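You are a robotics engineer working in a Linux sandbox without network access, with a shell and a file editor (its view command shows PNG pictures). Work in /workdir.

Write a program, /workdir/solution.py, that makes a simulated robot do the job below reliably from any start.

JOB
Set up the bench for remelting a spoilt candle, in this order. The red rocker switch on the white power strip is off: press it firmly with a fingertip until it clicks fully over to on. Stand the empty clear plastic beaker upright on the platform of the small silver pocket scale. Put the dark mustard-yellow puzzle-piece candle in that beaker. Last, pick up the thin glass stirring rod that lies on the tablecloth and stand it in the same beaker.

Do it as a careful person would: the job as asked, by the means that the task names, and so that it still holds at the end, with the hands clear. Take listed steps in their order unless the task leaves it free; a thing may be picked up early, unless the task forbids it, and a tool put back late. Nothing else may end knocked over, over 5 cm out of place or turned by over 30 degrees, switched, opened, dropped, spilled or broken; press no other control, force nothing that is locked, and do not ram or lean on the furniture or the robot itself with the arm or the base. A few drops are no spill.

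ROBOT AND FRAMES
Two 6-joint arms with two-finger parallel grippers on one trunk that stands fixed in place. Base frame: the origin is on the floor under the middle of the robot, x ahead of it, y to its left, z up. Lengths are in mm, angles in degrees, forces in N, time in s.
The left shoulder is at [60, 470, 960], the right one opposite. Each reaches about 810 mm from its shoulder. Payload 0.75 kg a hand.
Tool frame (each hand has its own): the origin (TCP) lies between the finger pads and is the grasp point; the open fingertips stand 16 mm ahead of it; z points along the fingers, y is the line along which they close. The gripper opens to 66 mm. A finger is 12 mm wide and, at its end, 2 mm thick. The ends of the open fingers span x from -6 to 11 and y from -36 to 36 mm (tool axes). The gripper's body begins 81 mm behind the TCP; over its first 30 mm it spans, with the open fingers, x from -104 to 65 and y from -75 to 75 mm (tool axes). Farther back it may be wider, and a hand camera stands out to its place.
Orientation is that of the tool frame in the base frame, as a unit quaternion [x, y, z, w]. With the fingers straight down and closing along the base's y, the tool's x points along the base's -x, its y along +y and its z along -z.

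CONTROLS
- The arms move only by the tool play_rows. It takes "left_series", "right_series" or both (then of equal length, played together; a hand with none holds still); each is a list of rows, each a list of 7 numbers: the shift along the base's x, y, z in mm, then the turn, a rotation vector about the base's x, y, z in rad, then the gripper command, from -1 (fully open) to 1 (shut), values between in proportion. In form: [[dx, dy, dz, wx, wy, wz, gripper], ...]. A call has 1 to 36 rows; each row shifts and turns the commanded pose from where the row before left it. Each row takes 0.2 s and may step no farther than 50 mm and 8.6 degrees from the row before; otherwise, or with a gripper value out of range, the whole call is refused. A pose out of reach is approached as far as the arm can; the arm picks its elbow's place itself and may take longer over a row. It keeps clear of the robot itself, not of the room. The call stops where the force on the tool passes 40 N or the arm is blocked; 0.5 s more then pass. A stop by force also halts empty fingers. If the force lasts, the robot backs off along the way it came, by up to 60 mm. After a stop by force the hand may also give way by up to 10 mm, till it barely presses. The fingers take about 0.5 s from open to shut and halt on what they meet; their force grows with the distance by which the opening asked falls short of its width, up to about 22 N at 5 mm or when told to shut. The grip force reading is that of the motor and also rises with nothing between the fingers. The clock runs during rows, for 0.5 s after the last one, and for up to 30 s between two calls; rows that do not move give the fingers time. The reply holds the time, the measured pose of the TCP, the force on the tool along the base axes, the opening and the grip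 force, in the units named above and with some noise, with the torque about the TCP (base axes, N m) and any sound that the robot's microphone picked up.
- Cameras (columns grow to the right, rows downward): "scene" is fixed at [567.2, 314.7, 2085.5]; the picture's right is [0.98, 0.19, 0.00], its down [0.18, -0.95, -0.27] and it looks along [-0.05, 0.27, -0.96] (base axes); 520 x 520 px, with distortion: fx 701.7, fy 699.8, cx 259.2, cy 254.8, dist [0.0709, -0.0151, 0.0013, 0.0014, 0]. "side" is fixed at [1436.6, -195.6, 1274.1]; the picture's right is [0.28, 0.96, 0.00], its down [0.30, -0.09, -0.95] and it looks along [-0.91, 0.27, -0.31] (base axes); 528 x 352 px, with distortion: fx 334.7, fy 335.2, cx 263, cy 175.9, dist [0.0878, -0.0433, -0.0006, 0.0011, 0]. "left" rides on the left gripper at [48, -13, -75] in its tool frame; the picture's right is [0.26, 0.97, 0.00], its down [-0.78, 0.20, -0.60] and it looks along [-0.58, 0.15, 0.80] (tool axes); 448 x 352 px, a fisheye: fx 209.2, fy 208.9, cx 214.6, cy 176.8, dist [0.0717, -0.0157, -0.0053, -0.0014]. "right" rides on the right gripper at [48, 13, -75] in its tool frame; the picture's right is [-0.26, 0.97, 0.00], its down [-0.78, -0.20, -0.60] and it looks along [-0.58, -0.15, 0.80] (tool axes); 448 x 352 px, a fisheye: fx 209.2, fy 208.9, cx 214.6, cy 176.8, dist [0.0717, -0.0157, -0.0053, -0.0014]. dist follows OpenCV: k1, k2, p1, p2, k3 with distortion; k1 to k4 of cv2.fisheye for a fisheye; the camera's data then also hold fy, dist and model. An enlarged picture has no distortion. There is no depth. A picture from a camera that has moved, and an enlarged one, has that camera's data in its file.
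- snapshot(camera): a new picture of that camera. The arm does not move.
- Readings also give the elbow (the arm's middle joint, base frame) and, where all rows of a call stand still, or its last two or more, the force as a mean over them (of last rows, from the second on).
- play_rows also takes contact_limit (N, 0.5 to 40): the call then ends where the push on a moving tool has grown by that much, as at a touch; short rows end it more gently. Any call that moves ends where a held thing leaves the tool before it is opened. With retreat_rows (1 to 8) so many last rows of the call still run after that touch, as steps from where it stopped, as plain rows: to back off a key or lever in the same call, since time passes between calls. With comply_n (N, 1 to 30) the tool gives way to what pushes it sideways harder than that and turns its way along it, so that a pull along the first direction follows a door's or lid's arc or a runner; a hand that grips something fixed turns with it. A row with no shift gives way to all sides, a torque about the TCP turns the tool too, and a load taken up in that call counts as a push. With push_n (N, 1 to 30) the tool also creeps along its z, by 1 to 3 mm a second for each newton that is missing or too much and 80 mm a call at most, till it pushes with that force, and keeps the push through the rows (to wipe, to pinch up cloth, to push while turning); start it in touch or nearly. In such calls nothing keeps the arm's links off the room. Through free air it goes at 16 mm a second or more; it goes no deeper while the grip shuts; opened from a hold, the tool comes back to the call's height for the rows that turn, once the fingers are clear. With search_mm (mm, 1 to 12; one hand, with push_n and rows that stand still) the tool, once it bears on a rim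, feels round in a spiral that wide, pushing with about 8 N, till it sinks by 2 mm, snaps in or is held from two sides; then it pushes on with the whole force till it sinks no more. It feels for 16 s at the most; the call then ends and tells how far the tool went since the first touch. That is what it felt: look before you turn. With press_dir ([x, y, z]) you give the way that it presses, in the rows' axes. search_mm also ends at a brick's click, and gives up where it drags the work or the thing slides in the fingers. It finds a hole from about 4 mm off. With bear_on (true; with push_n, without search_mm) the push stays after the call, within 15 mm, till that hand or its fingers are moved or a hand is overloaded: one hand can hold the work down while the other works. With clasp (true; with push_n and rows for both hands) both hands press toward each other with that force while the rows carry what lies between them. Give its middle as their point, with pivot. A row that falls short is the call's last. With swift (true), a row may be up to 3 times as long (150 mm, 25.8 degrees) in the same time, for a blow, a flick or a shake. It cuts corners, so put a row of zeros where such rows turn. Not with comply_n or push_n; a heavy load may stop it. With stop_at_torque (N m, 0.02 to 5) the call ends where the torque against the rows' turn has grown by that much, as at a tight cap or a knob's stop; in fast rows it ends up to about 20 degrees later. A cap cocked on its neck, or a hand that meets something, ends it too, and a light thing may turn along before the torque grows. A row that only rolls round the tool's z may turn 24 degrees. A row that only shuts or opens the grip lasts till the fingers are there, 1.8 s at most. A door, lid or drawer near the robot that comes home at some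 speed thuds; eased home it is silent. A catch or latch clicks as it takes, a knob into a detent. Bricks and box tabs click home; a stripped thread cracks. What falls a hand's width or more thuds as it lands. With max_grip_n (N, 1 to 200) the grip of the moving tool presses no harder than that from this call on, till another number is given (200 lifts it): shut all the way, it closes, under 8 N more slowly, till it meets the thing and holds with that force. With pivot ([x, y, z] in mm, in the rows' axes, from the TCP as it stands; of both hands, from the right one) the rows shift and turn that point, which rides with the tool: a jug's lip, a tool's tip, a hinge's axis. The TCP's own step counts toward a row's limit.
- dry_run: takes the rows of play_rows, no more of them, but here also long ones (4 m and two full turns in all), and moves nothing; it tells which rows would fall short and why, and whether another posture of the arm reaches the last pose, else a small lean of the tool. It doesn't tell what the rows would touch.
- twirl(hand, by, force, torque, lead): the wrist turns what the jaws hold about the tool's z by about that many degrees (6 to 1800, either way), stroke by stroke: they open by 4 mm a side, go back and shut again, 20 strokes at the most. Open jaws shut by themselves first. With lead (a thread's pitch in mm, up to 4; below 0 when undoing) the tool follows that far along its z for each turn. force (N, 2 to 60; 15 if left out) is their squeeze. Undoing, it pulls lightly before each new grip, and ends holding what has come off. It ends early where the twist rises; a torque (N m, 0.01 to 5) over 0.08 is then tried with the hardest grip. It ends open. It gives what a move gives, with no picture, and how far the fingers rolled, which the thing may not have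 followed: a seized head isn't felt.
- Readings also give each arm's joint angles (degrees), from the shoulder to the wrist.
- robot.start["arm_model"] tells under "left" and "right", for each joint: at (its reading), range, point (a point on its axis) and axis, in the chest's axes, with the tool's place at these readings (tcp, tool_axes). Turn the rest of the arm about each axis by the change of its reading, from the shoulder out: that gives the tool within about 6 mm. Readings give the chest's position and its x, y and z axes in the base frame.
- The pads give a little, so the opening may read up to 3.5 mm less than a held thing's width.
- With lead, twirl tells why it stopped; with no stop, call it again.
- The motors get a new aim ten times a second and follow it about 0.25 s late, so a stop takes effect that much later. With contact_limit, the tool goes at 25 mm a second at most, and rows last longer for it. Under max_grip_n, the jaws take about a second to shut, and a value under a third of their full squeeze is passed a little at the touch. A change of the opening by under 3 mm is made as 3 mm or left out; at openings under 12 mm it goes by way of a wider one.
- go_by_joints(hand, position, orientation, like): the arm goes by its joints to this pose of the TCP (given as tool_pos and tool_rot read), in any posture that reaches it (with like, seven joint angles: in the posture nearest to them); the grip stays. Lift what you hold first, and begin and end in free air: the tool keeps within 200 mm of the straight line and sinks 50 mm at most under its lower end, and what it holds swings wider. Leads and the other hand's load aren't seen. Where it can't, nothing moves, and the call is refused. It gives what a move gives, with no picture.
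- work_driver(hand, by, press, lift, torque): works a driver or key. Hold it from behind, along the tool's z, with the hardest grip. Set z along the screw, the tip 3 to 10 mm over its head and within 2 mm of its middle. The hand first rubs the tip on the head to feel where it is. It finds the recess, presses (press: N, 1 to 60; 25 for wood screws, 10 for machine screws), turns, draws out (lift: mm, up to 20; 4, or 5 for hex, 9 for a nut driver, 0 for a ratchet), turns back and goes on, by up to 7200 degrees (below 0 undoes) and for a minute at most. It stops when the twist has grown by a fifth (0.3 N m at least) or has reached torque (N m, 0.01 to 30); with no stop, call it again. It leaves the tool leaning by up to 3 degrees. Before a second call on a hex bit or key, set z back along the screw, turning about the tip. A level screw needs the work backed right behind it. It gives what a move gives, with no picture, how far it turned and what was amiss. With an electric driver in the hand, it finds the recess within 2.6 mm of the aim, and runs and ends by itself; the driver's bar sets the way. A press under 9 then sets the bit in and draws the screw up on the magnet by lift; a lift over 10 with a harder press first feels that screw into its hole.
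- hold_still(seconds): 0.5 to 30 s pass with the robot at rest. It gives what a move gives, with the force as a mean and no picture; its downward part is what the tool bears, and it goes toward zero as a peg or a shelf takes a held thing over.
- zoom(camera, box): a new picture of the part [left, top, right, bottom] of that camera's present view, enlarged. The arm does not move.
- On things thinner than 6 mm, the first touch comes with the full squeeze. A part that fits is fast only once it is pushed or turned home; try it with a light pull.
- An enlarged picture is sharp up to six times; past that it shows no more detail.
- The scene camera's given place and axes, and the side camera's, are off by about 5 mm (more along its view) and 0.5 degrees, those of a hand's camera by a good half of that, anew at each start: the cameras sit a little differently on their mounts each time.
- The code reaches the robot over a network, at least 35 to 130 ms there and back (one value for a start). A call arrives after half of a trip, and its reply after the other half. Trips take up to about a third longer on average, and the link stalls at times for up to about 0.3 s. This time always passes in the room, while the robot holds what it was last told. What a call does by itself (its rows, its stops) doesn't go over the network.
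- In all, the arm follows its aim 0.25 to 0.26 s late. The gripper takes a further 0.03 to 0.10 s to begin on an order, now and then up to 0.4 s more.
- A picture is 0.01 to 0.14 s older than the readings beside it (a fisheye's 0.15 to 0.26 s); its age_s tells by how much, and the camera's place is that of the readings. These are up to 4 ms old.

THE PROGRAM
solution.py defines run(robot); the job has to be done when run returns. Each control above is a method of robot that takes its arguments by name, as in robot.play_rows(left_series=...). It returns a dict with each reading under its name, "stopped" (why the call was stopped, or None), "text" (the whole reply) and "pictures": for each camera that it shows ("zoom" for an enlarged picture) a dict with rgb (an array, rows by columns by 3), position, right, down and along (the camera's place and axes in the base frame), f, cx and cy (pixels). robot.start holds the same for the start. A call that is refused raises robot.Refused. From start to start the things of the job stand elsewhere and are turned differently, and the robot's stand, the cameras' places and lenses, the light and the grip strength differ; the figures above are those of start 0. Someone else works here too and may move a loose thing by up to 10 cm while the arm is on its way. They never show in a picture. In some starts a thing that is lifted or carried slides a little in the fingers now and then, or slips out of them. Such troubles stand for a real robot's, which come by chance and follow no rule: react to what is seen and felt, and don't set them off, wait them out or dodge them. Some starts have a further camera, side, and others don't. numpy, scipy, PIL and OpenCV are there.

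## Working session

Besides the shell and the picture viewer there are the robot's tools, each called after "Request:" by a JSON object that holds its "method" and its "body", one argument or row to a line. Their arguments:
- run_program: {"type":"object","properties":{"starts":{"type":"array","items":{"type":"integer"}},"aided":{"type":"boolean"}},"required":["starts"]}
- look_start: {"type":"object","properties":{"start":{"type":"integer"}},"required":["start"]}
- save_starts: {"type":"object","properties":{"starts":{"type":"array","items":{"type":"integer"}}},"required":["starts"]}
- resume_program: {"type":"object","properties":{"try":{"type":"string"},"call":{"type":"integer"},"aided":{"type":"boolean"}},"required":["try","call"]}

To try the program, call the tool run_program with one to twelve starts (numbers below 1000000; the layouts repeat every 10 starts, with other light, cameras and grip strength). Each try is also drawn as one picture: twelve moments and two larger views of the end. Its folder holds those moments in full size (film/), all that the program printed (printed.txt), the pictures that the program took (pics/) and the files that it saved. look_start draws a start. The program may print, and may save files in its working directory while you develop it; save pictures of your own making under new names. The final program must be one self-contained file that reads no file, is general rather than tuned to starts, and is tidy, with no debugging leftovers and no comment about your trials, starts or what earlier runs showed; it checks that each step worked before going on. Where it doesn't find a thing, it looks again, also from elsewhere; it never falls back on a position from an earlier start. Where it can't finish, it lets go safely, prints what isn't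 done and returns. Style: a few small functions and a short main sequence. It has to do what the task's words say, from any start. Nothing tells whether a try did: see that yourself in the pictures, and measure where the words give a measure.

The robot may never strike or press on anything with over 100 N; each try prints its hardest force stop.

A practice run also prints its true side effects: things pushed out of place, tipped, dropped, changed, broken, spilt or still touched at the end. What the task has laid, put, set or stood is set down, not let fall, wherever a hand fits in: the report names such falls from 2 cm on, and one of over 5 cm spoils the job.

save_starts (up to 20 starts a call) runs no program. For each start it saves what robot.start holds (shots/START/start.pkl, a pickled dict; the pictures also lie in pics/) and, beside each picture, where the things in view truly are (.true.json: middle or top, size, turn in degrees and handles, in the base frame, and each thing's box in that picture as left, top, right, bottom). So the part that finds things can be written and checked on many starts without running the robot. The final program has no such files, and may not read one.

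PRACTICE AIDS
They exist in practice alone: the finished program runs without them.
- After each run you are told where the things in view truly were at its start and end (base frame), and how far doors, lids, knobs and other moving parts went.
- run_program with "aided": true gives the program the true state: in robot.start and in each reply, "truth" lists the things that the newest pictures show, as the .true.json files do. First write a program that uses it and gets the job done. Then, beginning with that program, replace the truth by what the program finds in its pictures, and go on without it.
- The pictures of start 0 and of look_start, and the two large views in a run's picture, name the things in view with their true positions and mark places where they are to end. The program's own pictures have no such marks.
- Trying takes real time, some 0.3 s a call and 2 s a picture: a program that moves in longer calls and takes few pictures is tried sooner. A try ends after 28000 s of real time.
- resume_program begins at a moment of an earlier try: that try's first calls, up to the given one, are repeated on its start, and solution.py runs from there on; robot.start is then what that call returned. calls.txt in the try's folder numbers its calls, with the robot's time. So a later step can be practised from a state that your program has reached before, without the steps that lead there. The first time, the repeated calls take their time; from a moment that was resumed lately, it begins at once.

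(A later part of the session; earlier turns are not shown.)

View /workdir/pics/a.png

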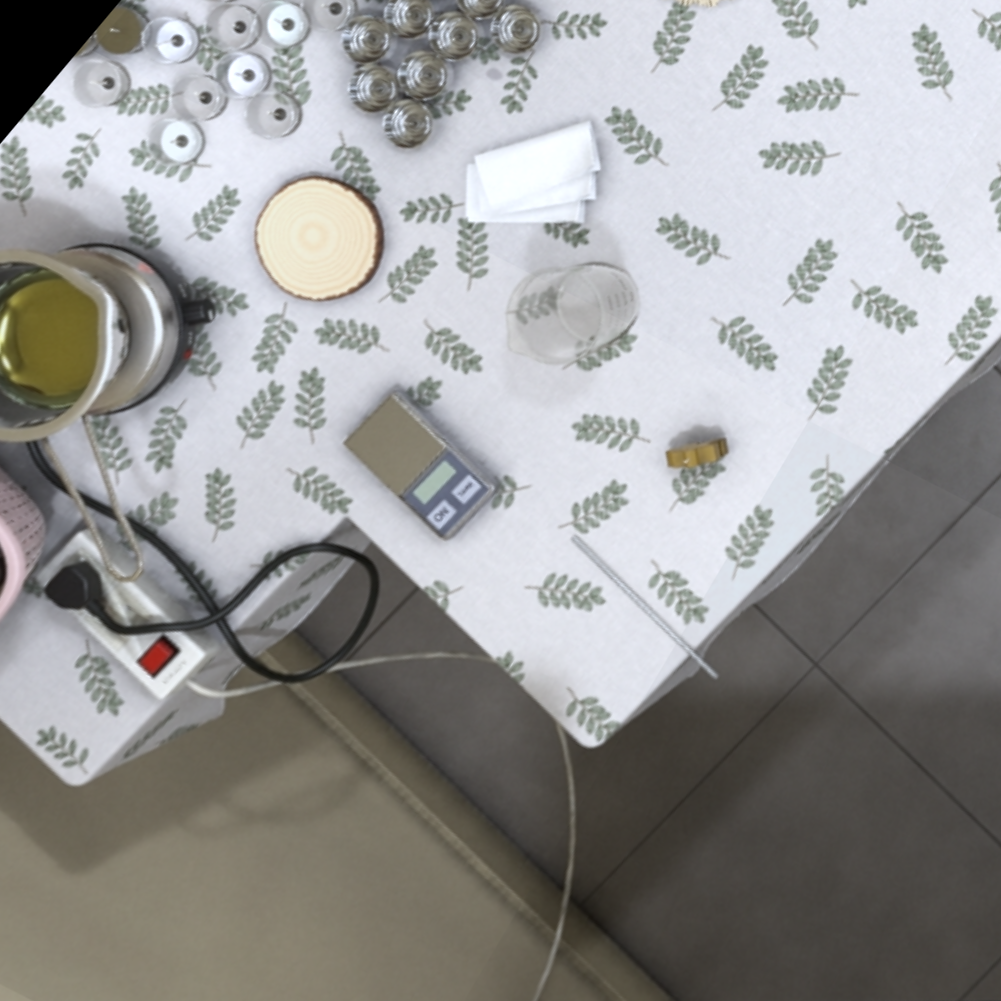

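```bash
cd /workdir && wc -l src/* && cat src/a_head.py src/b_pics.py
```

```text
   72 src/a_head.py
  167 src/b_pics.py
  187 src/c_find.py
  249 src/d_arm.py
  446 src/e_job.py
 1121 total
"""Sets up the candle bench: switch on, beaker on the scale, candle and stirring rod in the beaker.

The overhead camera gives a map of the patterned tablecloth. A hand camera finds its true pose by
matching the pattern with that map, and finds each thing again from close by before it is touched.
Lengths are in mm and angles in degrees, in the base frame as the overhead camera sees it.
"""
from collections import namedtuple
from functools import cache
from itertools import product

import cv2
import numpy as np
from scipy import ndimage
from scipy.optimize import least_squares
from scipy.signal import fftconvolve
from scipy.spatial.transform import Rotation

TABLE = 760.0
ROCKER_TOP = TABLE + 33
PLATFORM, PLATFORM_WIDTH = TABLE + 17, 52.0
BEAKER_HEIGHT, RIM_RADIUS, WALL_RADIUS, BASE_RADIUS = 91.0, 36.3, 33.5, 32.0
CANDLE_HEIGHT, CANDLE_THICKNESS = 44.0, 13.0
ROD_LENGTH, ROD_RADIUS = 160.0, 2.5
STAND_FRONT, STAND_TOP = 185.0, 885.0
SHOULDER = np.array([60.0, 470.0, 960.0])
UP = np.array([0.0, 0.0, 1.0])

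Thing = namedtuple("Thing", "at yaw score fallen", defaults=[False])


class Trouble(Exception):
    """A step can't be done."""


# ---------------------------------------------------------------- geometry

def turn(axis, degrees):
    return Rotation.from_euler(axis, degrees, degrees=True).as_matrix()


def matrix(rotvec):
    return Rotation.from_rotvec(rotvec).as_matrix()


def rotvec(rot):
    return Rotation.from_matrix(rot).as_rotvec()


def unit(v):
    return v / np.linalg.norm(v, axis=-1, keepdims=True)


def heading(yaw):
    return turn("z", yaw)[:, 0]


def bearing(v):
    return np.degrees(np.arctan2(v[1], v[0]))


def wrap(angle):
    return (angle + 180) % 360 - 180


def level(point, z):
    return np.array([point[0], point[1], z], float)


def apart(a, b):
    return np.hypot(a[0] - b[0], a[1] - b[1])


# ---------------------------------------------------------------- pictures

def axes(pic):
    return np.column_stack([pic["right"], pic["down"], pic["along"]])


def placed(pic, position, rot):
    return dict(pic, position=position, right=rot[:, 0], down=rot[:, 1], along=rot[:, 2])


def project(pic, points):
    c = (np.asarray(points, float) - pic["position"]) @ axes(pic)
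    if pic.get("model") == "fisheye":
        r = np.hypot(c[..., 0], c[..., 1]) + 1e-9
        t = np.minimum(np.arctan2(r, c[..., 2]), 1.5)
        gain = t * np.polyval([*pic["dist"][::-1], 1], t * t) / r
    else:
        gain = 1 / np.maximum(c[..., 2], 1e-3)
    return np.stack([pic["cx"] + pic["f"] * gain * c[..., 0],
                     pic["cy"] + pic.get("fy", pic["f"]) * gain * c[..., 1]], -1)


def balanced(pic):
    """The picture with colours scaled so that the cloth is white, about (1, 1, 1)."""
    rgb = pic["rgb"].astype(np.float32)
    light = rgb.min(2)
    low, high = np.percentile(light, [82, 94])
    return dict(pic, rgb=rgb / np.maximum(rgb[(light >= low) & (light <= high)].mean(0), 1e-3))


def grid(centre, half, z, step=1.0, yaw=0.0):
    a = np.arange(-int(half / step), int(half / step) + 1) * step
    return np.float32(level(centre, z) + a[:, None, None] * heading(yaw)) + np.float32(a[:, None] * heading(yaw + 90))


def sample(pic, points):
    """The colours that the picture has at these places."""
    pixels = np.vstack([np.float32(project(pic, points[i:i + 200])) for i in range(0, len(points), 200)])
    return cv2.remap(pic["rgb"], pixels, None, cv2.INTER_LINEAR)


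def blur(image, sigma):
    return cv2.GaussianBlur(image.astype(np.float32), (0, 0), sigma)


def disc(size):
    return cv2.getStructuringElement(cv2.MORPH_ELLIPSE, (size, size))


def peak(score):
    return np.unravel_index(score.argmax(), score.shape)


def overhead(robot):
    """The scene camera's view as one sharp picture, pieced together from enlarged parts."""
    whole = robot.snapshot(camera="scene")["pictures"]["scene"]
    height, width = whole["rgb"].shape[:2]
    guide = cv2.resize(whole["rgb"], (3 * width, 3 * height)).astype(np.float32)
    view = {key: whole[key] for key in ("position", "right", "down", "along")}
    view.update({key: 3 * whole[key] for key in ("f", "cx", "cy")}, rgb=np.zeros_like(guide))
    for i, j in product((0, 0.32, 0.64), repeat=2):
        box = [int(i * width), int(j * height), int((i + 0.36) * width), int((j + 0.36) * height)]
        part = robot.zoom(camera="scene", box=box)["pictures"]["zoom"]
        k = view["f"] / part["f"]
        shift = np.array([[k, 0, view["cx"] - k * part["cx"]], [0, k, view["cy"] - k * part["cy"]]])
        rgb = cv2.warpAffine(np.float32(part["rgb"]), shift, guide.shape[1::-1], borderValue=(-999,) * 3)
        inside = cv2.erode(np.uint8(rgb.min(2) >= 0), disc(7)) > 0
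        view["rgb"][inside] = rgb[inside] * guide[inside].mean(0) / rgb[inside].mean(0)
    return balanced(view)


# ---------------------------------------------------------------- locating a camera over the cloth

def ink(rgb):
    """How much darker than the cloth around it each place is; zero on dark things."""
    grey = blur(rgb.mean(2), 0.8)
    cloth = cv2.blur(cv2.morphologyEx(grey, cv2.MORPH_CLOSE, np.ones((19, 19), np.uint8)), (9, 9)) + 0.01
    dark = cv2.dilate(((grey < 0.22) | (cloth < 0.42)).astype(np.uint8), disc(7)) > 0
    return np.where(dark, 0, np.clip(0.94 - grey / cloth, 0, 0.4)).astype(np.float32)


class Cloth:
    """A map of the tablecloth's pattern."""

    def __init__(self, view):
        along = view["along"]
        self.centre = view["position"] + along * (TABLE - view["position"][2]) / along[2]
        self.points = grid(self.centre, 650, TABLE)
        rgb = sample(view, self.points)
        self.ink = ink(rgb)
        red, green, blue = np.moveaxis(blur(rgb, 1.5), 2, 0)
        leafy = blur(self.ink * (2 * green - red - blue > 0.015 * (red + green + blue)), 7)
        leafy[:30], leafy[-30:], leafy[:, :30], leafy[:, -30:] = 0, 0, 0, 0
        self.spots = np.argwhere((leafy == ndimage.maximum_filter(leafy, 15)) & (leafy > 0.06))
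        self.leaves = self.points[tuple(self.spots.T)]
        wide = ndimage.distance_transform_edt(leafy[::2, ::2] < 0.06) < 45
        self.area = self.points[::2, ::2][ndimage.distance_transform_edt(wide) > 37]

    def pattern_near(self, point):
        """How many of the pattern's leaves lie round the point."""
        return (apart(self.leaves.T, point) < 130).sum()

    def leave_out(self, point, radius):
        self.area = self.area[apart(self.area.T, point) > radius]

    def cut_out(self, pic):
        """The picture, black beyond the outline of the pattern."""
        mask = np.zeros(pic["rgb"].shape[:2], np.uint8)
        x, y = np.clip(project(pic, self.area), 0, np.array(mask.shape[::-1]) - 1).astype(int).T
        mask[y, x] = 1
        return dict(pic, rgb=pic["rgb"] * cv2.dilate(mask, disc(7))[..., None])

    def free_spots(self, view, room):
        """Places that have nothing but cloth round them in the view from above."""
        rgb = blur(sample(view, self.points), 1)
        red, green, blue = np.moveaxis(rgb, 2, 0)
        leaves = cv2.dilate(np.uint8(green - np.maximum(red, blue) > 0.025), disc(25)) > 0
        other = ~leaves & ((ink(rgb) > 0.02) | (green < 0.7) | (abs(red - blue) > 0.13)) | (green < 0.2)
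        space = ndimage.distance_transform_edt(np.pad(cv2.blur(np.float32(other), (9, 9))[1:-1, 1:-1] < 0.35, 1))
        return self.points[::20, ::20][space[::20, ::20] > room]

    def matches(self, pic, slack, sigma):
        """Places on the map, and the directions (camera axes) in which the picture shows them."""
        size, half, eye = 22, 330, pic["position"]
        origin = np.round(eye + 100 * pic["along"] - self.points[0, 0])[:2].astype(int)
        points = grid(self.points[0, 0, :2] + origin, half, TABLE)
        seen, known = blur(ink(sample(pic, points)), sigma), blur(self.ink, sigma)
        places, found, n = [], [], size + slack
        for i, j in self.spots:
            a, b = np.array([i, j]) - origin + half
            if min(a, b, 2 * half - a, 2 * half - b) < n or apart(points[a, b], eye) > 3 * (eye[2] - TABLE):
                continue
            fit = cv2.matchTemplate(seen[a - n:a + n + 1, b - n:b + n + 1],
                                    known[i - size:i + size + 1, j - size:j + size + 1], cv2.TM_CCOEFF_NORMED)
            u, v = peak(fit)
            if fit[u, v] > 0.65 and 0 < min(u, v) and max(u, v) < 2 * slack:
                fine = [(l - r) / (2 * (l - 2 * m + r) - 1e-9) for l, m, r in (fit[u - 1:u + 2, v], fit[u, v - 1:v + 2])]
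                places.append(points[a, b])
                found.append(points[a, b] + [u - slack + fine[0], v - slack + fine[1], 0])
        return np.reshape(places, (-1, 3)), unit(np.reshape(found, (-1, 3)) - eye) @ axes(pic)

    def locate(self, pic):
        """The picture with its camera's true pose, or None if too little of the pattern matches."""
        eye, rot, x = pic["position"], axes(pic), np.zeros(6)

        def misses(x):
            return unit((places - eye - x[:3]) @ (matrix(x[3:]) @ rot)) - ways

        for slack, sigma, scales in ((50, 2.5, (0.02, 0.008)), (12, 1.2, (0.008, 0.003)), (5, 0.6, (0.003,))):
            places, ways = self.matches(placed(pic, eye + x[:3], matrix(x[3:]) @ rot), slack, sigma)
            if len(places) < 4:
                return None
            if slack == 50:
                want, got = unit(places - eye), ways @ rot.T
                guesses = [np.r_[0, 0, 0, Rotation.align_vectors(want[[i, j]], got[[i, j]])[0].as_rotvec()]
                           for i in range(len(places)) for j in range(i)]
                x = min(guesses, key=lambda x: np.minimum(np.linalg.norm(misses(x), axis=1), 0.05).sum()
                        + 0.1 * np.linalg.norm(x))
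            for scale in scales:
                x = least_squares(lambda x: np.r_[misses(x).ravel() / scale, x[:3] / 30, x[3:] / 0.3], x,
                                  loss="cauchy", x_scale=[100] * 3 + [1] * 3).x
        good = (np.linalg.norm(misses(x), axis=1) < 0.005).sum()
        if good < max(5, len(places) / 2) or np.linalg.norm(x[:3]) > 45:
            return None
        return dict(placed(pic, eye + x[:3], matrix(x[3:]) @ rot), good=good)
```

```bash
cd /workdir && cat src/c_find.py
```

```text
# ---------------------------------------------------------------- finding the things

def blobs(mask, least, most):
    count, labels, stats, _ = cv2.connectedComponentsWithStats(mask.astype(np.uint8))
    return [labels == k for k in range(1, count) if least < stats[k, 4] < most]


def best_of(things, least):
    return max((t for t in things if t.score > least), key=lambda t: t.score, default=None)


def outside(points, near, reach):
    """Which of the points lie beyond the area searched, or beyond the reach of both arms."""
    x, y = points[..., 0], points[..., 1]
    return (np.hypot(x - near[0], y - near[1]) > reach) | (np.hypot(x - SHOULDER[0], abs(y) - SHOULDER[1]) > 800)


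def likeness(image, pattern, noise):
    """The correlation with the pattern at each place; faint contrast counts for little."""
    even = np.full_like(pattern, 1 / pattern.size)
    mean, square = (cv2.matchTemplate(power, even, cv2.TM_CCORR) for power in (image, image ** 2))
    shared = cv2.matchTemplate(image, (pattern - pattern.mean()) * even / pattern.std(), cv2.TM_CCORR)
    return shared / np.sqrt(np.maximum(square - mean ** 2, 0) + noise ** 2)


def sweep(pic, near, reach, z, rate, yaws, step):
    """Where and at which yaw the view from above is rated highest. Things are under 180 mm long."""
    found = []
    for yaw in yaws:
        points = grid(near, reach + 90, z, step, yaw)
        score = rate(sample(pic, points), step) - 9 * outside(points, near, reach)
        found.append(Thing(points[peak(score)].copy(), yaw, score.max()))
    return max(found, key=lambda t: t.score)


def find_switch(pic, near, reach):
    """The red rocker; its yaw points along the strip, toward the dark plug."""
    points = grid(near, reach + 20, ROCKER_TOP - 1)
    red, green, blue = np.moveaxis(sample(pic, points), 2, 0)
    found = []
    for blob in blobs((red > 2.2 * green) & (red > 2.2 * blue) & (red > 0.3), 200, 750):
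        (x, y), (a, b), yaw = cv2.minAreaRect(points[blob, :2])
        at, yaw = np.array([x, y, ROCKER_TOP]), yaw + 90 * (a > b)
        white = np.minimum(sample(pic, grid(at, 95, ROCKER_TOP, yaw=yaw)).mean(2) / 0.6, 1)
        plug = white[:, np.r_[70:78, 113:121]].mean(1) - white[:, 85:106].mean(1)
        shape = blob.sum() / (a * b + a + b) - abs(max(a, b) - 25) / 25 - abs(min(a, b) - 16) / 25
        found.append(Thing(at, yaw + 180 * (plug[:50].sum() > plug[-50:].sum()), shape * white[75:116, 73:118].mean()))
    return best_of(found, 0.25)


def rate_scale(rgb, step):
    """Likeness to the scale's blue panel with its display and two keys, for a platform at each place."""
    u, v = np.meshgrid(np.arange(34, 75, step), np.arange(-24, 24.1, step), indexing="ij")
    display = (u > 36.5) & (u < 49.5) & (abs(v) < 18)
    keys = (u > 58.5) & (u < 72) & (abs(v) > 4) & (abs(v) < 23.5)
    rgb = blur(rgb, 1 / step)
    grey, green = rgb.mean(2), (rgb[..., 1] - rgb[..., 2]) / (rgb.mean(2) + 0.2)
    fit = (likeness(grey, blur(0.8 * display + keys, 1 / step), 0.02)
           + likeness(green, blur(display + 0.25 * keys, 1 / step), 0.015)) / 2
    score, i, j = np.zeros_like(grey), int(34 / step), int(24 / step)
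    score[:len(fit) - i, j:j + fit.shape[1]] = fit[i:]
    return score


def find_scale(pic, near, reach):
    """The middle of the scale's platform; its yaw points toward the keys."""
    rough = sweep(pic, near, reach, PLATFORM, rate_scale, range(0, 360, 10), 2)
    return best_of([sweep(pic, rough.at, 12, PLATFORM, rate_scale, rough.yaw + np.arange(-7, 8), 1)], 0.6)


def ring(pic, points, radius):
    """How well the edges in the picture line up all round a level circle about each of the points."""
    grey = blur(sample(pic, points).mean(2), 0.6)
    slope = cv2.Sobel(grey, -1, 0, 1) + 1j * cv2.Sobel(grey, -1, 1, 0)
    edges = slope ** 2 / (abs(slope) ** 2 + 0.07 ** 2) * (cv2.erode(grey, disc(5)) > 0.2)
    span = np.arange(-40, 41)
    offset = span[:, None] + 1j * span
    weight = np.exp(-0.5 * (abs(offset) - radius) ** 2)
    kernels = [np.complex64(np.exp(-1j * k * np.angle(offset)) * weight / weight.sum()) for k in (2, 6, -2)]
    along, *lobes = (fftconvolve(edges, kernel, "same") for kernel in kernels)
    return np.maximum(along.real - abs(lobes[0] + lobes[1].conj()) / 2, 0)


def find_beaker(pic, near, reach):
    """The middle of the upright beaker's base, at the height of near, by the circles of rim and base."""
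    points = grid(near, reach + 45, near[2])
    score = np.sqrt(ring(pic, points + UP * BEAKER_HEIGHT, RIM_RADIUS) * ring(pic, points + UP, BASE_RADIUS))
    if reach > 100:
        red, _, blue = np.moveaxis(cv2.blur(sample(pic, points + 45 * UP), (41, 41)), 2, 0)
        score *= 0.7 * (blue > 0.86 * red) * (red > 0.4)
    score -= 9 * outside(points, near, reach)
    return best_of([Thing(points[peak(score)].copy(), 0, score.max())], 0.25)


def mustard(rgb):
    """How much each colour is the candle's, from 0 to 1."""
    red, green, blue = np.moveaxis(rgb + 1e-3, -1, 0)
    return np.clip(np.minimum.reduce([(0.87 - blue / red) / 0.2, (0.99 - green / red) / 0.06,
                                      (green / red - 0.62) / 0.08, (red - 0.1) / 0.08]), 0, 1)


@cache
def candle_shape(fallen):
    """Points of the candle, from the middle of its foot or, when it has fallen, of the face it lies on."""
    u, v, w = np.meshgrid(np.arange(-17.5, 27, 0.7), np.linspace(-6.3, 6.3, 9), np.arange(-17.5, 27, 0.7))
    knobs, sockets = (np.minimum(np.hypot(u - at, w), np.hypot(u, w - at)) < 5.5 for at in (21, -14))
    inside = ((np.maximum(u, w) < 17.5) | knobs) & ~sockets
    return np.stack([u, w, v + 6.3] if fallen else [u, v, w + 17.5], -1)[inside]


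def fit_candle(pic, at, yaws, fallen):
    """Where and at which yaw the candle's outline, and the white wick on a standing one, fit the picture best."""
    eye, points, found = pic["position"], grid(at, 64, TABLE + 20), []
    colour = mustard(sample(pic, points))
    tops = sample(pic, grid(at, 16, TABLE + CANDLE_HEIGHT + 2, 0.5))[..., 2]
    wick = cv2.morphologyEx(blur(tops, 1), cv2.MORPH_TOPHAT, disc(11)) * (blur(tops, 8) < 0.6)
    wick = np.minimum(blur(cv2.dilate(wick, disc(7)), 2)[::2, ::2], 0.25) * (not fallen)
    for yaw in yaws:
        rays = at + candle_shape(fallen) @ turn("z", yaw).T - eye
        cells = np.round(eye + rays * (TABLE + 20 - eye[2]) / rays[:, 2:] - points[16, 16])[:, :2].astype(int)
        outline = np.zeros((97, 97), np.float32)
        outline[tuple(np.clip(cells, 0, 96).T)] = 1
        outline = cv2.morphologyEx(outline, cv2.MORPH_CLOSE, disc(3))
        border = cv2.dilate(outline, disc(11)) - outline
        score = cv2.matchTemplate(colour, outline / outline.sum() - border / border.sum(), cv2.TM_CCORR) + 0.4 * wick
        found.append(Thing(at + [*np.subtract(peak(score), 16), 0], yaw, score.max(), fallen))
    return max(found, key=lambda t: t.score)


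def find_candle(pic, near, reach):
    """The candle. Its yaw points toward the side knob; a fallen one has its other knob 90 degrees on."""
    points, found = grid(near, reach + 30, TABLE + 20), []
    patches = blobs(cv2.morphologyEx(np.uint8(mustard(sample(pic, points)) > 0.9), cv2.MORPH_OPEN, disc(3)), 150, 3000)
    for blob, fallen in product(patches, (False, True)):
        rough = fit_candle(pic, level(points[blob].mean(0), TABLE), range(0, 360, 10), fallen)
        found.append(fit_candle(pic, rough.at, rough.yaw + np.arange(-8, 9, 2), fallen))
    return best_of(found, 0.68)


def rate_line(rgb, step):
    """Likeness to a thin grey line on the cloth, along the first axis, with its middle at each place."""
    grey = blur(rgb.mean(2), 1 / step)
    cloth = np.minimum(np.roll(grey, 6 // step, 1), np.roll(grey, -6 // step, 1))
    plain = (grey > 0.2) & (np.ptp(rgb, axis=2) < 0.22 * grey)
    darker = np.clip((1 - grey / (cloth + 0.01)) / 0.07 * plain - 1, -1, 1)
    return cv2.blur(np.float32(darker * np.clip(cloth / 0.35 - 1, 0, 1)), (1, int(ROD_LENGTH / step)))


def find_line(pic, near, reach):
    """Roughly where the rod lies. The wider the search, the clearer it has to be."""
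    line = sweep(pic, near, reach, TABLE + ROD_RADIUS, rate_line, range(0, 180, 3), 2)
    return best_of([line], 0.6 if reach > 150 else 0.4)


def rate_rod(rgb, _):
    """Likeness to the rod by its two edges and its ends, which also holds in shade and glare."""
    red, green, blue = cv2.split(rgb)
    grey = blur((red + green + blue) / 3, 0.6)
    along, across = (cv2.blur(cv2.Sobel(grey, -1, *order) ** 2, (1, 3)) for order in ((0, 1), (1, 0)))
    edge = (across - along) / (across + along + (0.08 * np.maximum(grey, 0.2)) ** 2)
    edges = np.minimum(*((np.roll(edge, 2 * side, 1) + np.roll(edge, 3 * side, 1)) / 2 for side in (-1, 1)))
    sides = np.roll(grey, 6, 1), np.roll(grey, -6, 1)
    clear, shade = np.minimum(*sides) > 0.35, np.maximum(*sides) < 0.35
    edges = np.maximum(edges, 0) * (grey > 0.2) * (abs(green - blue) + abs(green - red) < 0.25 * grey)
    evidence = 0.7 * np.minimum(edges / 0.2 - 1, 1) * clear + 0.4 * edges * (clear | shade)
    pattern = np.pad(np.ones((int(ROD_LENGTH) + 1, 1), np.float32), ((10, 10), (0, 0)), constant_values=-0.5)
    return cv2.filter2D(np.float32(evidence), -1, pattern / ROD_LENGTH)


def find_rod(pic, near, reach):
    """The middle of the lying rod."""
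    z = TABLE + ROD_RADIUS
    rough = sweep(pic, near, reach, z, rate_rod, range(0, 180, 3), 1)
    return best_of([sweep(pic, rough.at, 15, z, rate_rod, rough.yaw + np.arange(-2, 2.1, 0.5), 1)], 0.35)


def standing_rod(change, base):
    """How clearly a picture of the changes shows a rod that stands in the beaker and leans on its rim."""
    changed = dict(change, rgb=np.minimum(blur(abs(change["rgb"] - 1).max(2), 1) / 0.08, 1))
    circle = np.array([heading(yaw) for yaw in range(0, 360, 3)])
    feet, rests = base + 3 * UP + 28 * circle[::2, None], base + BEAKER_HEIGHT * UP + 31 * circle
    way = unit(rests - feet).reshape(-1, 1, 3)
    line = np.repeat(feet, len(circle), 0) + np.arange(40, ROD_LENGTH - 8, 3)[:, None] * way
    aside = 6 * unit(np.cross(way, line - change["position"]))
    middle, left, right = (sample(changed, line + side * aside) for side in (0, -1, 1))
    return (middle - np.maximum(left, right)).mean(1).max()
```

```bash
cd /workdir && cat src/d_arm.py
```

```text
# ---------------------------------------------------------------- the arms

DOWN = np.diag([-1.0, 1.0, -1.0])
UPPER_ARM, FOREARM, HAND = 306.0, 300.0, 215.7
LEVER = 150.0
TRAVEL = TABLE + 185
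OPEN = 66.0
TOUCH = 14.0  # friction alone holds the hand less far above its command

Pose = namedtuple("Pose", "tip rot")


def pointing(yaw, tilt=0.0, lean=0.0):
    """Fingers down and closing across the heading yaw, then tilted toward it and leant sideways."""
    return turn("ZXY", [yaw, lean, -tilt]) @ DOWN


def raised(pose, height):
    return Pose(pose.tip + height * UP, pose.rot)


def shifted(pose, by, spin=0.0):
    """The pose turned about the upright through the origin, then shifted."""
    return Pose(turn("z", spin) @ pose.tip + by, turn("z", spin) @ pose.rot)


def hand_points(width):
    """Points on the outside of the fingers and the hand, in tool axes from the fingertips."""
    fingers = [(x * (5.3 + 0.33 * d), y * (width / 2 + 1.5 + 0.46 * min(d, 60)), -d)
               for d in (15, 30, 45, 60, 80) for x in (-1, 0, 1) for y in (-1, 1)]
    body = [(x, y, -100) for x in (-105, -50, 0, 65) for y in (-60, -30, 0, 30, 60)]
    return np.array(fingers + body)


def tip_corners(rgb, expected, inward):
    """The pixels of the two fingertips' near inner corners, from where they are expected."""
    grey = blur(rgb.mean(2), 0.7)
    dark = cv2.morphologyEx(np.uint8(grey < 0.33), cv2.MORPH_OPEN, disc(3))
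    corners = []
    for spot, way in zip(expected, unit(inward)):
        near = cv2.circle(np.zeros_like(dark), (int(spot[0]), int(spot[1])), 50, 1, -1)
        finger = max(blobs(dark * near, 0, np.inf), key=np.sum, default=near)
        pixels = np.argwhere(finger)[:, ::-1]
        corners.append(pixels[pixels @ way > (pixels @ way).max() - 0.7].mean(0) + way)
    return np.array(corners)


class Arm:
    """One arm. Its tip and rot are the fingertips' true pose, as far as its camera has told."""

    def __init__(self, robot, side):
        self.robot, self.side = robot, side
        self.shoulder = SHOULDER * [1, 1 if side == "left" else -1, 1]
        self.tip_offset, self.backdrop, self.measured = np.array([2.0, 0.0, 16.0]), 0, False
        self.fixes, self.joint_errors, self.rest = [], np.zeros(6), np.zeros(6)
        self.opening = OPEN
        self.read(robot.start)
        self.aim = self.reading

    def read(self, reply):
        self.reply = reply
        self.width, self.force = reply[f"{self.side}_grip_width"], np.array(reply[f"{self.side}_contact_force"])
        self.holding = self.opening == 0 and self.width > 1.5
        tool = Rotation.from_quat(reply[f"{self.side}_tool_rot"]).as_matrix()
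        self.reading = Pose(np.array(reply[f"{self.side}_tool_pos"], float), tool)
        tip = self.reading.tip + tool @ self.tip_offset
        self.slopes = self.jacobian(reply[f"{self.side}_joint angles"], tip)
        self.error = self.slopes @ self.joint_errors + self.rest
        self.tip, self.rot = tip + self.error[:3], matrix(self.error[3:] / LEVER) @ tool

    @property
    def lag(self):
        """How far the hand is above its command."""
        return self.reading.tip[2] - self.aim.tip[2]

    def jacobian(self, angles, point):
        """How the point shifts and the tool turns for three degrees of each joint."""
        model = self.robot.start["arm_model"][self.side]
        rot, shift, columns = np.eye(3), np.array(self.robot.start["chest position"]), []
        for axis, pivot, at, angle in zip(np.array(model["axis"]), np.array(model["point"]), model["at"], angles):
            if axis.any():
                columns.append(np.r_[np.cross(rot @ axis, point - rot @ pivot - shift), LEVER * rot @ axis])
                step = matrix(axis * np.radians(angle - at))
                rot, shift = rot @ step, shift + rot @ (pivot - step @ pivot)
        return np.transpose(columns) * np.radians(3)

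    def strain(self, pose, obstacles=(), width=30.0):
        """How awkward a pose is: about 0 if easy, over 100 if out of reach or too near an obstacle."""
        wrist = pose.tip - HAND * pose.rot[:, 2] - self.shoulder
        span = np.linalg.norm(wrist)
        bend = np.arccos(np.clip((span ** 2 - UPPER_ARM ** 2 - FOREARM ** 2) / (2 * UPPER_ARM * FOREARM), -1, 1))
        slope = np.arccos(wrist[2] / span) + np.arctan2(UPPER_ARM * np.sin(bend), FOREARM + UPPER_ARM * np.cos(bend))
        hand = turn("ZY", [bearing(wrist), np.degrees(slope) - 90]).T @ pose.rot
        flex = np.degrees(np.arccos(np.clip(hand[0, 2], -1, 1)))
        twist, roll = abs(bearing([-hand[2, 2], hand[1, 2]])), abs(bearing([-hand[0, 0], hand[0, 1]]))
        points = pose.tip + hand_points(width) @ pose.rot.T
        gaps = [np.maximum(points[:, 0] - STAND_FRONT, points[:, 2] - STAND_TOP).min(), points[30:, 2].min() - TABLE]
        gaps += [np.maximum(np.hypot(*(points - top).T[:2]) - radius, points[:, 2] - top[2]).min()
                 for top, radius in obstacles]
        excess = [(span - 535) / 50, (32 - flex) / 20, (flex - 108) / 14, (twist - 110) / 50, (roll - 140) / 28,
                  (25 - min(gaps)) / 22]
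        return 100 * (np.maximum(excess, 0) ** 3).sum() + roll / 90

    def play(self, aims, rests=0):
        """Commands the TCP through the poses. Gives the reason if the arm was stopped."""
        grip, rows = 1 - 2 * self.opening / OPEN, []
        for aim in aims:
            rows.append([*map(float, aim.tip - self.aim.tip), *map(float, rotvec(aim.rot @ self.aim.rot.T)), grip])
            self.aim = aim
        rows += [[0.0] * 6 + [grip]] * rests
        for first in range(0, len(rows), 36):
            self.read(self.robot.play_rows(**{f"{self.side}_series": rows[first:first + 36]}))
            if self.reply["stopped"]:
                self.aim = self.reading
                break
        return self.reply["stopped"]

    def angles(self, pose):
        """Yaw, tilt and lean of a pose, with the yaw on the side that the wrist can turn through."""
        yaw, lean, tilt = Rotation.from_matrix(pose.rot @ DOWN).as_euler("ZXY", degrees=True)
        outward = bearing(pose.tip - HAND * pose.rot[:, 2] - self.shoulder)
        return np.array([outward + wrap(yaw - outward), -tilt, lean])

    def go(self, *poses, step=35.0):
        """Takes the fingertips through the poses in straight lines, to within the arm's sag."""
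        aims, last = [], Pose(self.aim.tip + self.aim.rot @ self.tip_offset, self.aim.rot)
        for pose in poses:
            goal = Pose(pose.tip - self.error[:3], matrix(-self.error[3:] / LEVER) @ pose.rot)
            a, b = self.angles(last), self.angles(goal)
            count = int(max(np.linalg.norm(goal.tip - last.tip) / step, abs(b - a).sum() * 5 / step)) + 1
            for k in np.arange(1, count + 1) / count:
                rot, tip = pointing(*(a + k * (b - a))), last.tip + k * (goal.tip - last.tip)
                x, y, z = tip - HAND * rot[:, 2] - self.shoulder
                beyond = max(np.hypot(x, y) - np.sqrt(max(588 ** 2 - z ** 2, 0)), 0)
                aims.append(Pose(tip - beyond * heading(bearing([x, y])) - rot @ self.tip_offset, rot))
            last = goal
        self.play(aims, rests=1)
        self.check()

    def check(self):
        if self.reply["stopped"]:
            raise Trouble(f"the {self.side} arm was stopped ({self.reply['stopped']})")
        if np.linalg.norm(self.aim.tip - self.reading.tip) > 65:
            raise Trouble(f"the {self.side} arm fell short")

    def travel(self, pose, height=TRAVEL):
        """Up to that height at least, across and down to the pose; more slowly with a load."""
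        self.go(Pose(level(self.tip, max(height, self.tip[2])), self.rot),
                Pose(level(pose.tip, max(height, pose.tip[2])), pose.rot), pose, step=22 if self.holding else 35)

    def nudge(self, shift, spin=np.zeros(3)):
        """Shifts and turns the command from where it is, so that the arm's sag stays as it is."""
        count = int(max(np.linalg.norm(shift) / 12, np.linalg.norm(spin) / 0.06)) + 1
        aims = [Pose(self.aim.tip + k * np.asarray(shift), matrix(k * spin) @ self.aim.rot)
                for k in np.arange(1, count + 1) / count]
        return self.play(aims, rests=1)

    def lower(self, pose):
        """Down to the pose in short steps, or till the hand is held up. Gives the height that is left."""
        before = np.inf
        while (miss := pose.tip - self.tip)[2] < -2 and not (self.lag > TOUCH and before - self.tip[2] < 1):
            before = self.tip[2]
            self.nudge(level(miss / 2, max(miss[2], np.clip(self.lag - TOUCH - 1, -7, -2))))
            self.check()
        return -miss[2]

    def settle(self, pose, within=1.0, below=2.0, above=1.5, tries=5):
        """Works the fingertips to the pose against sag and friction. Gives what is still missing."""
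        if self.lag < -5 and self.tip[2] > pose.tip[2] + above:
            self.go(raised(pose, 8), step=20)
        for _ in range(tries):
            miss, spin = pose.tip - self.tip, rotvec(pose.rot @ self.rot.T)
            level_enough = -above < miss[2] < below
            if self.lag > TOUCH or (level_enough and np.hypot(*miss[:2]) < within and np.linalg.norm(spin) < 0.04):
                break
            spin *= np.linalg.norm(spin) > 0.025
            self.nudge(miss * [1, 1, not level_enough] - np.cross(spin, self.rot @ self.tip_offset), spin)
            self.check()
        return pose.tip - self.tip

    def rise(self, height):
        """Lifts by the shoulder alone: while its friction holds, the fingers don't wander."""
        goal = self.tip[2] + height
        for slack in (15, 3, 3):
            if self.tip[2] > goal - 3:
                return
            arm = self.aim.tip - self.shoulder
            spin = heading(bearing(arm) - 90) * (goal - self.tip[2] + slack) / np.hypot(*arm[:2])
            count = int((goal - self.tip[2] + slack) / 12) + 1
            swings = [matrix(spin * k / count) for k in range(1, count + 1)]
            self.play([Pose(self.shoulder + swing @ arm, swing @ self.aim.rot) for swing in swings], rests=1)
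            self.check()

    def grip(self, opening):
        self.opening = opening
        self.play([], rests=3)

    def park(self):
        """Out of the way of the other arm and of the overhead camera."""
        home = np.array([240.0, 0.96 * self.shoulder[1], 1095.0])
        if np.linalg.norm(self.tip - home) > 35:
            self.travel(Pose(home, DOWN), TRAVEL + (80 if self.holding else 20))

    def corrected(self, pic):
        spin = matrix(self.error[3:] / LEVER)
        return placed(balanced(pic), self.tip + spin @ (pic["position"] - self.tip + self.error[:3]), spin @ axes(pic))

    def look(self, cloth):
        """A picture of the hand's camera, which also tells anew where the hand truly is."""
        raw = self.robot.snapshot(camera=self.side)["pictures"][self.side]
        seen = cloth.locate(self.corrected(raw))
        self.located = seen is not None
        if self.located:
            spin, tip = axes(seen) @ axes(raw).T, self.tip - self.error[:3]
            error = np.r_[seen["position"] + spin @ (tip - raw["position"]) - tip, LEVER * rotvec(spin)]
            self.fixes.append(np.c_[self.slopes, 10 * np.eye(6)[:, :3], error] * ([[0.3]] * 3 + [[1]] * 3))
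            table = np.vstack(self.fixes + [np.eye(9, 10)])
            self.joint_errors = np.linalg.lstsq(table[:, :9], table[:, 9], rcond=None)[0][:6]
            self.rest = error - self.slopes @ self.joint_errors
            self.read(self.reply)
        return self.corrected(raw)

    def closer(self, pic, point, half):
        """An enlargement of the picture just taken, round the point."""
        height, width = pic["rgb"].shape[:2]
        size = int(np.clip(pic["f"] * half / np.linalg.norm(point - pic["position"]), 35, 130))
        x, y = np.clip(project(pic, point), size, [width - size, height - size]).astype(int).tolist()
        return self.corrected(self.robot.zoom(camera=self.side, box=[x - size, y - size, x + size, y + size])["pictures"]["zoom"])

    def measure_fingers(self):
        """Finds the open fingertips in the hand's camera: they stay dark while the background changes."""
        pic = balanced(self.robot.zoom(camera=self.side, box=[120, 50, 330, 260])["pictures"]["zoom"])
        self.backdrop = np.maximum(self.backdrop, pic["rgb"])
        corners = np.array([[5.25, side * (self.width / 2 + 0.75), 0] for side in (-1, 1)])

        def pixels(points):
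            return project(pic, self.reading.tip + points @ self.reading.rot.T)

        expected = pixels(corners + self.tip_offset)
        behind = pixels(corners * [1, 1.12, 1] + self.tip_offset - [6, 0, 6])
        seen = tip_corners(self.backdrop, expected, expected - behind)
        fit = least_squares(lambda offset: (pixels(corners + offset) - seen).ravel(), self.tip_offset)
        log("fingers", self.side, fit.x, abs(fit.fun).max())
        change = np.linalg.norm(fit.x - self.tip_offset)
        if abs(fit.fun).max() < 4 and change < 11:
            self.tip_offset, self.measured = fit.x, change < 1.5
            self.read(self.reply)
```

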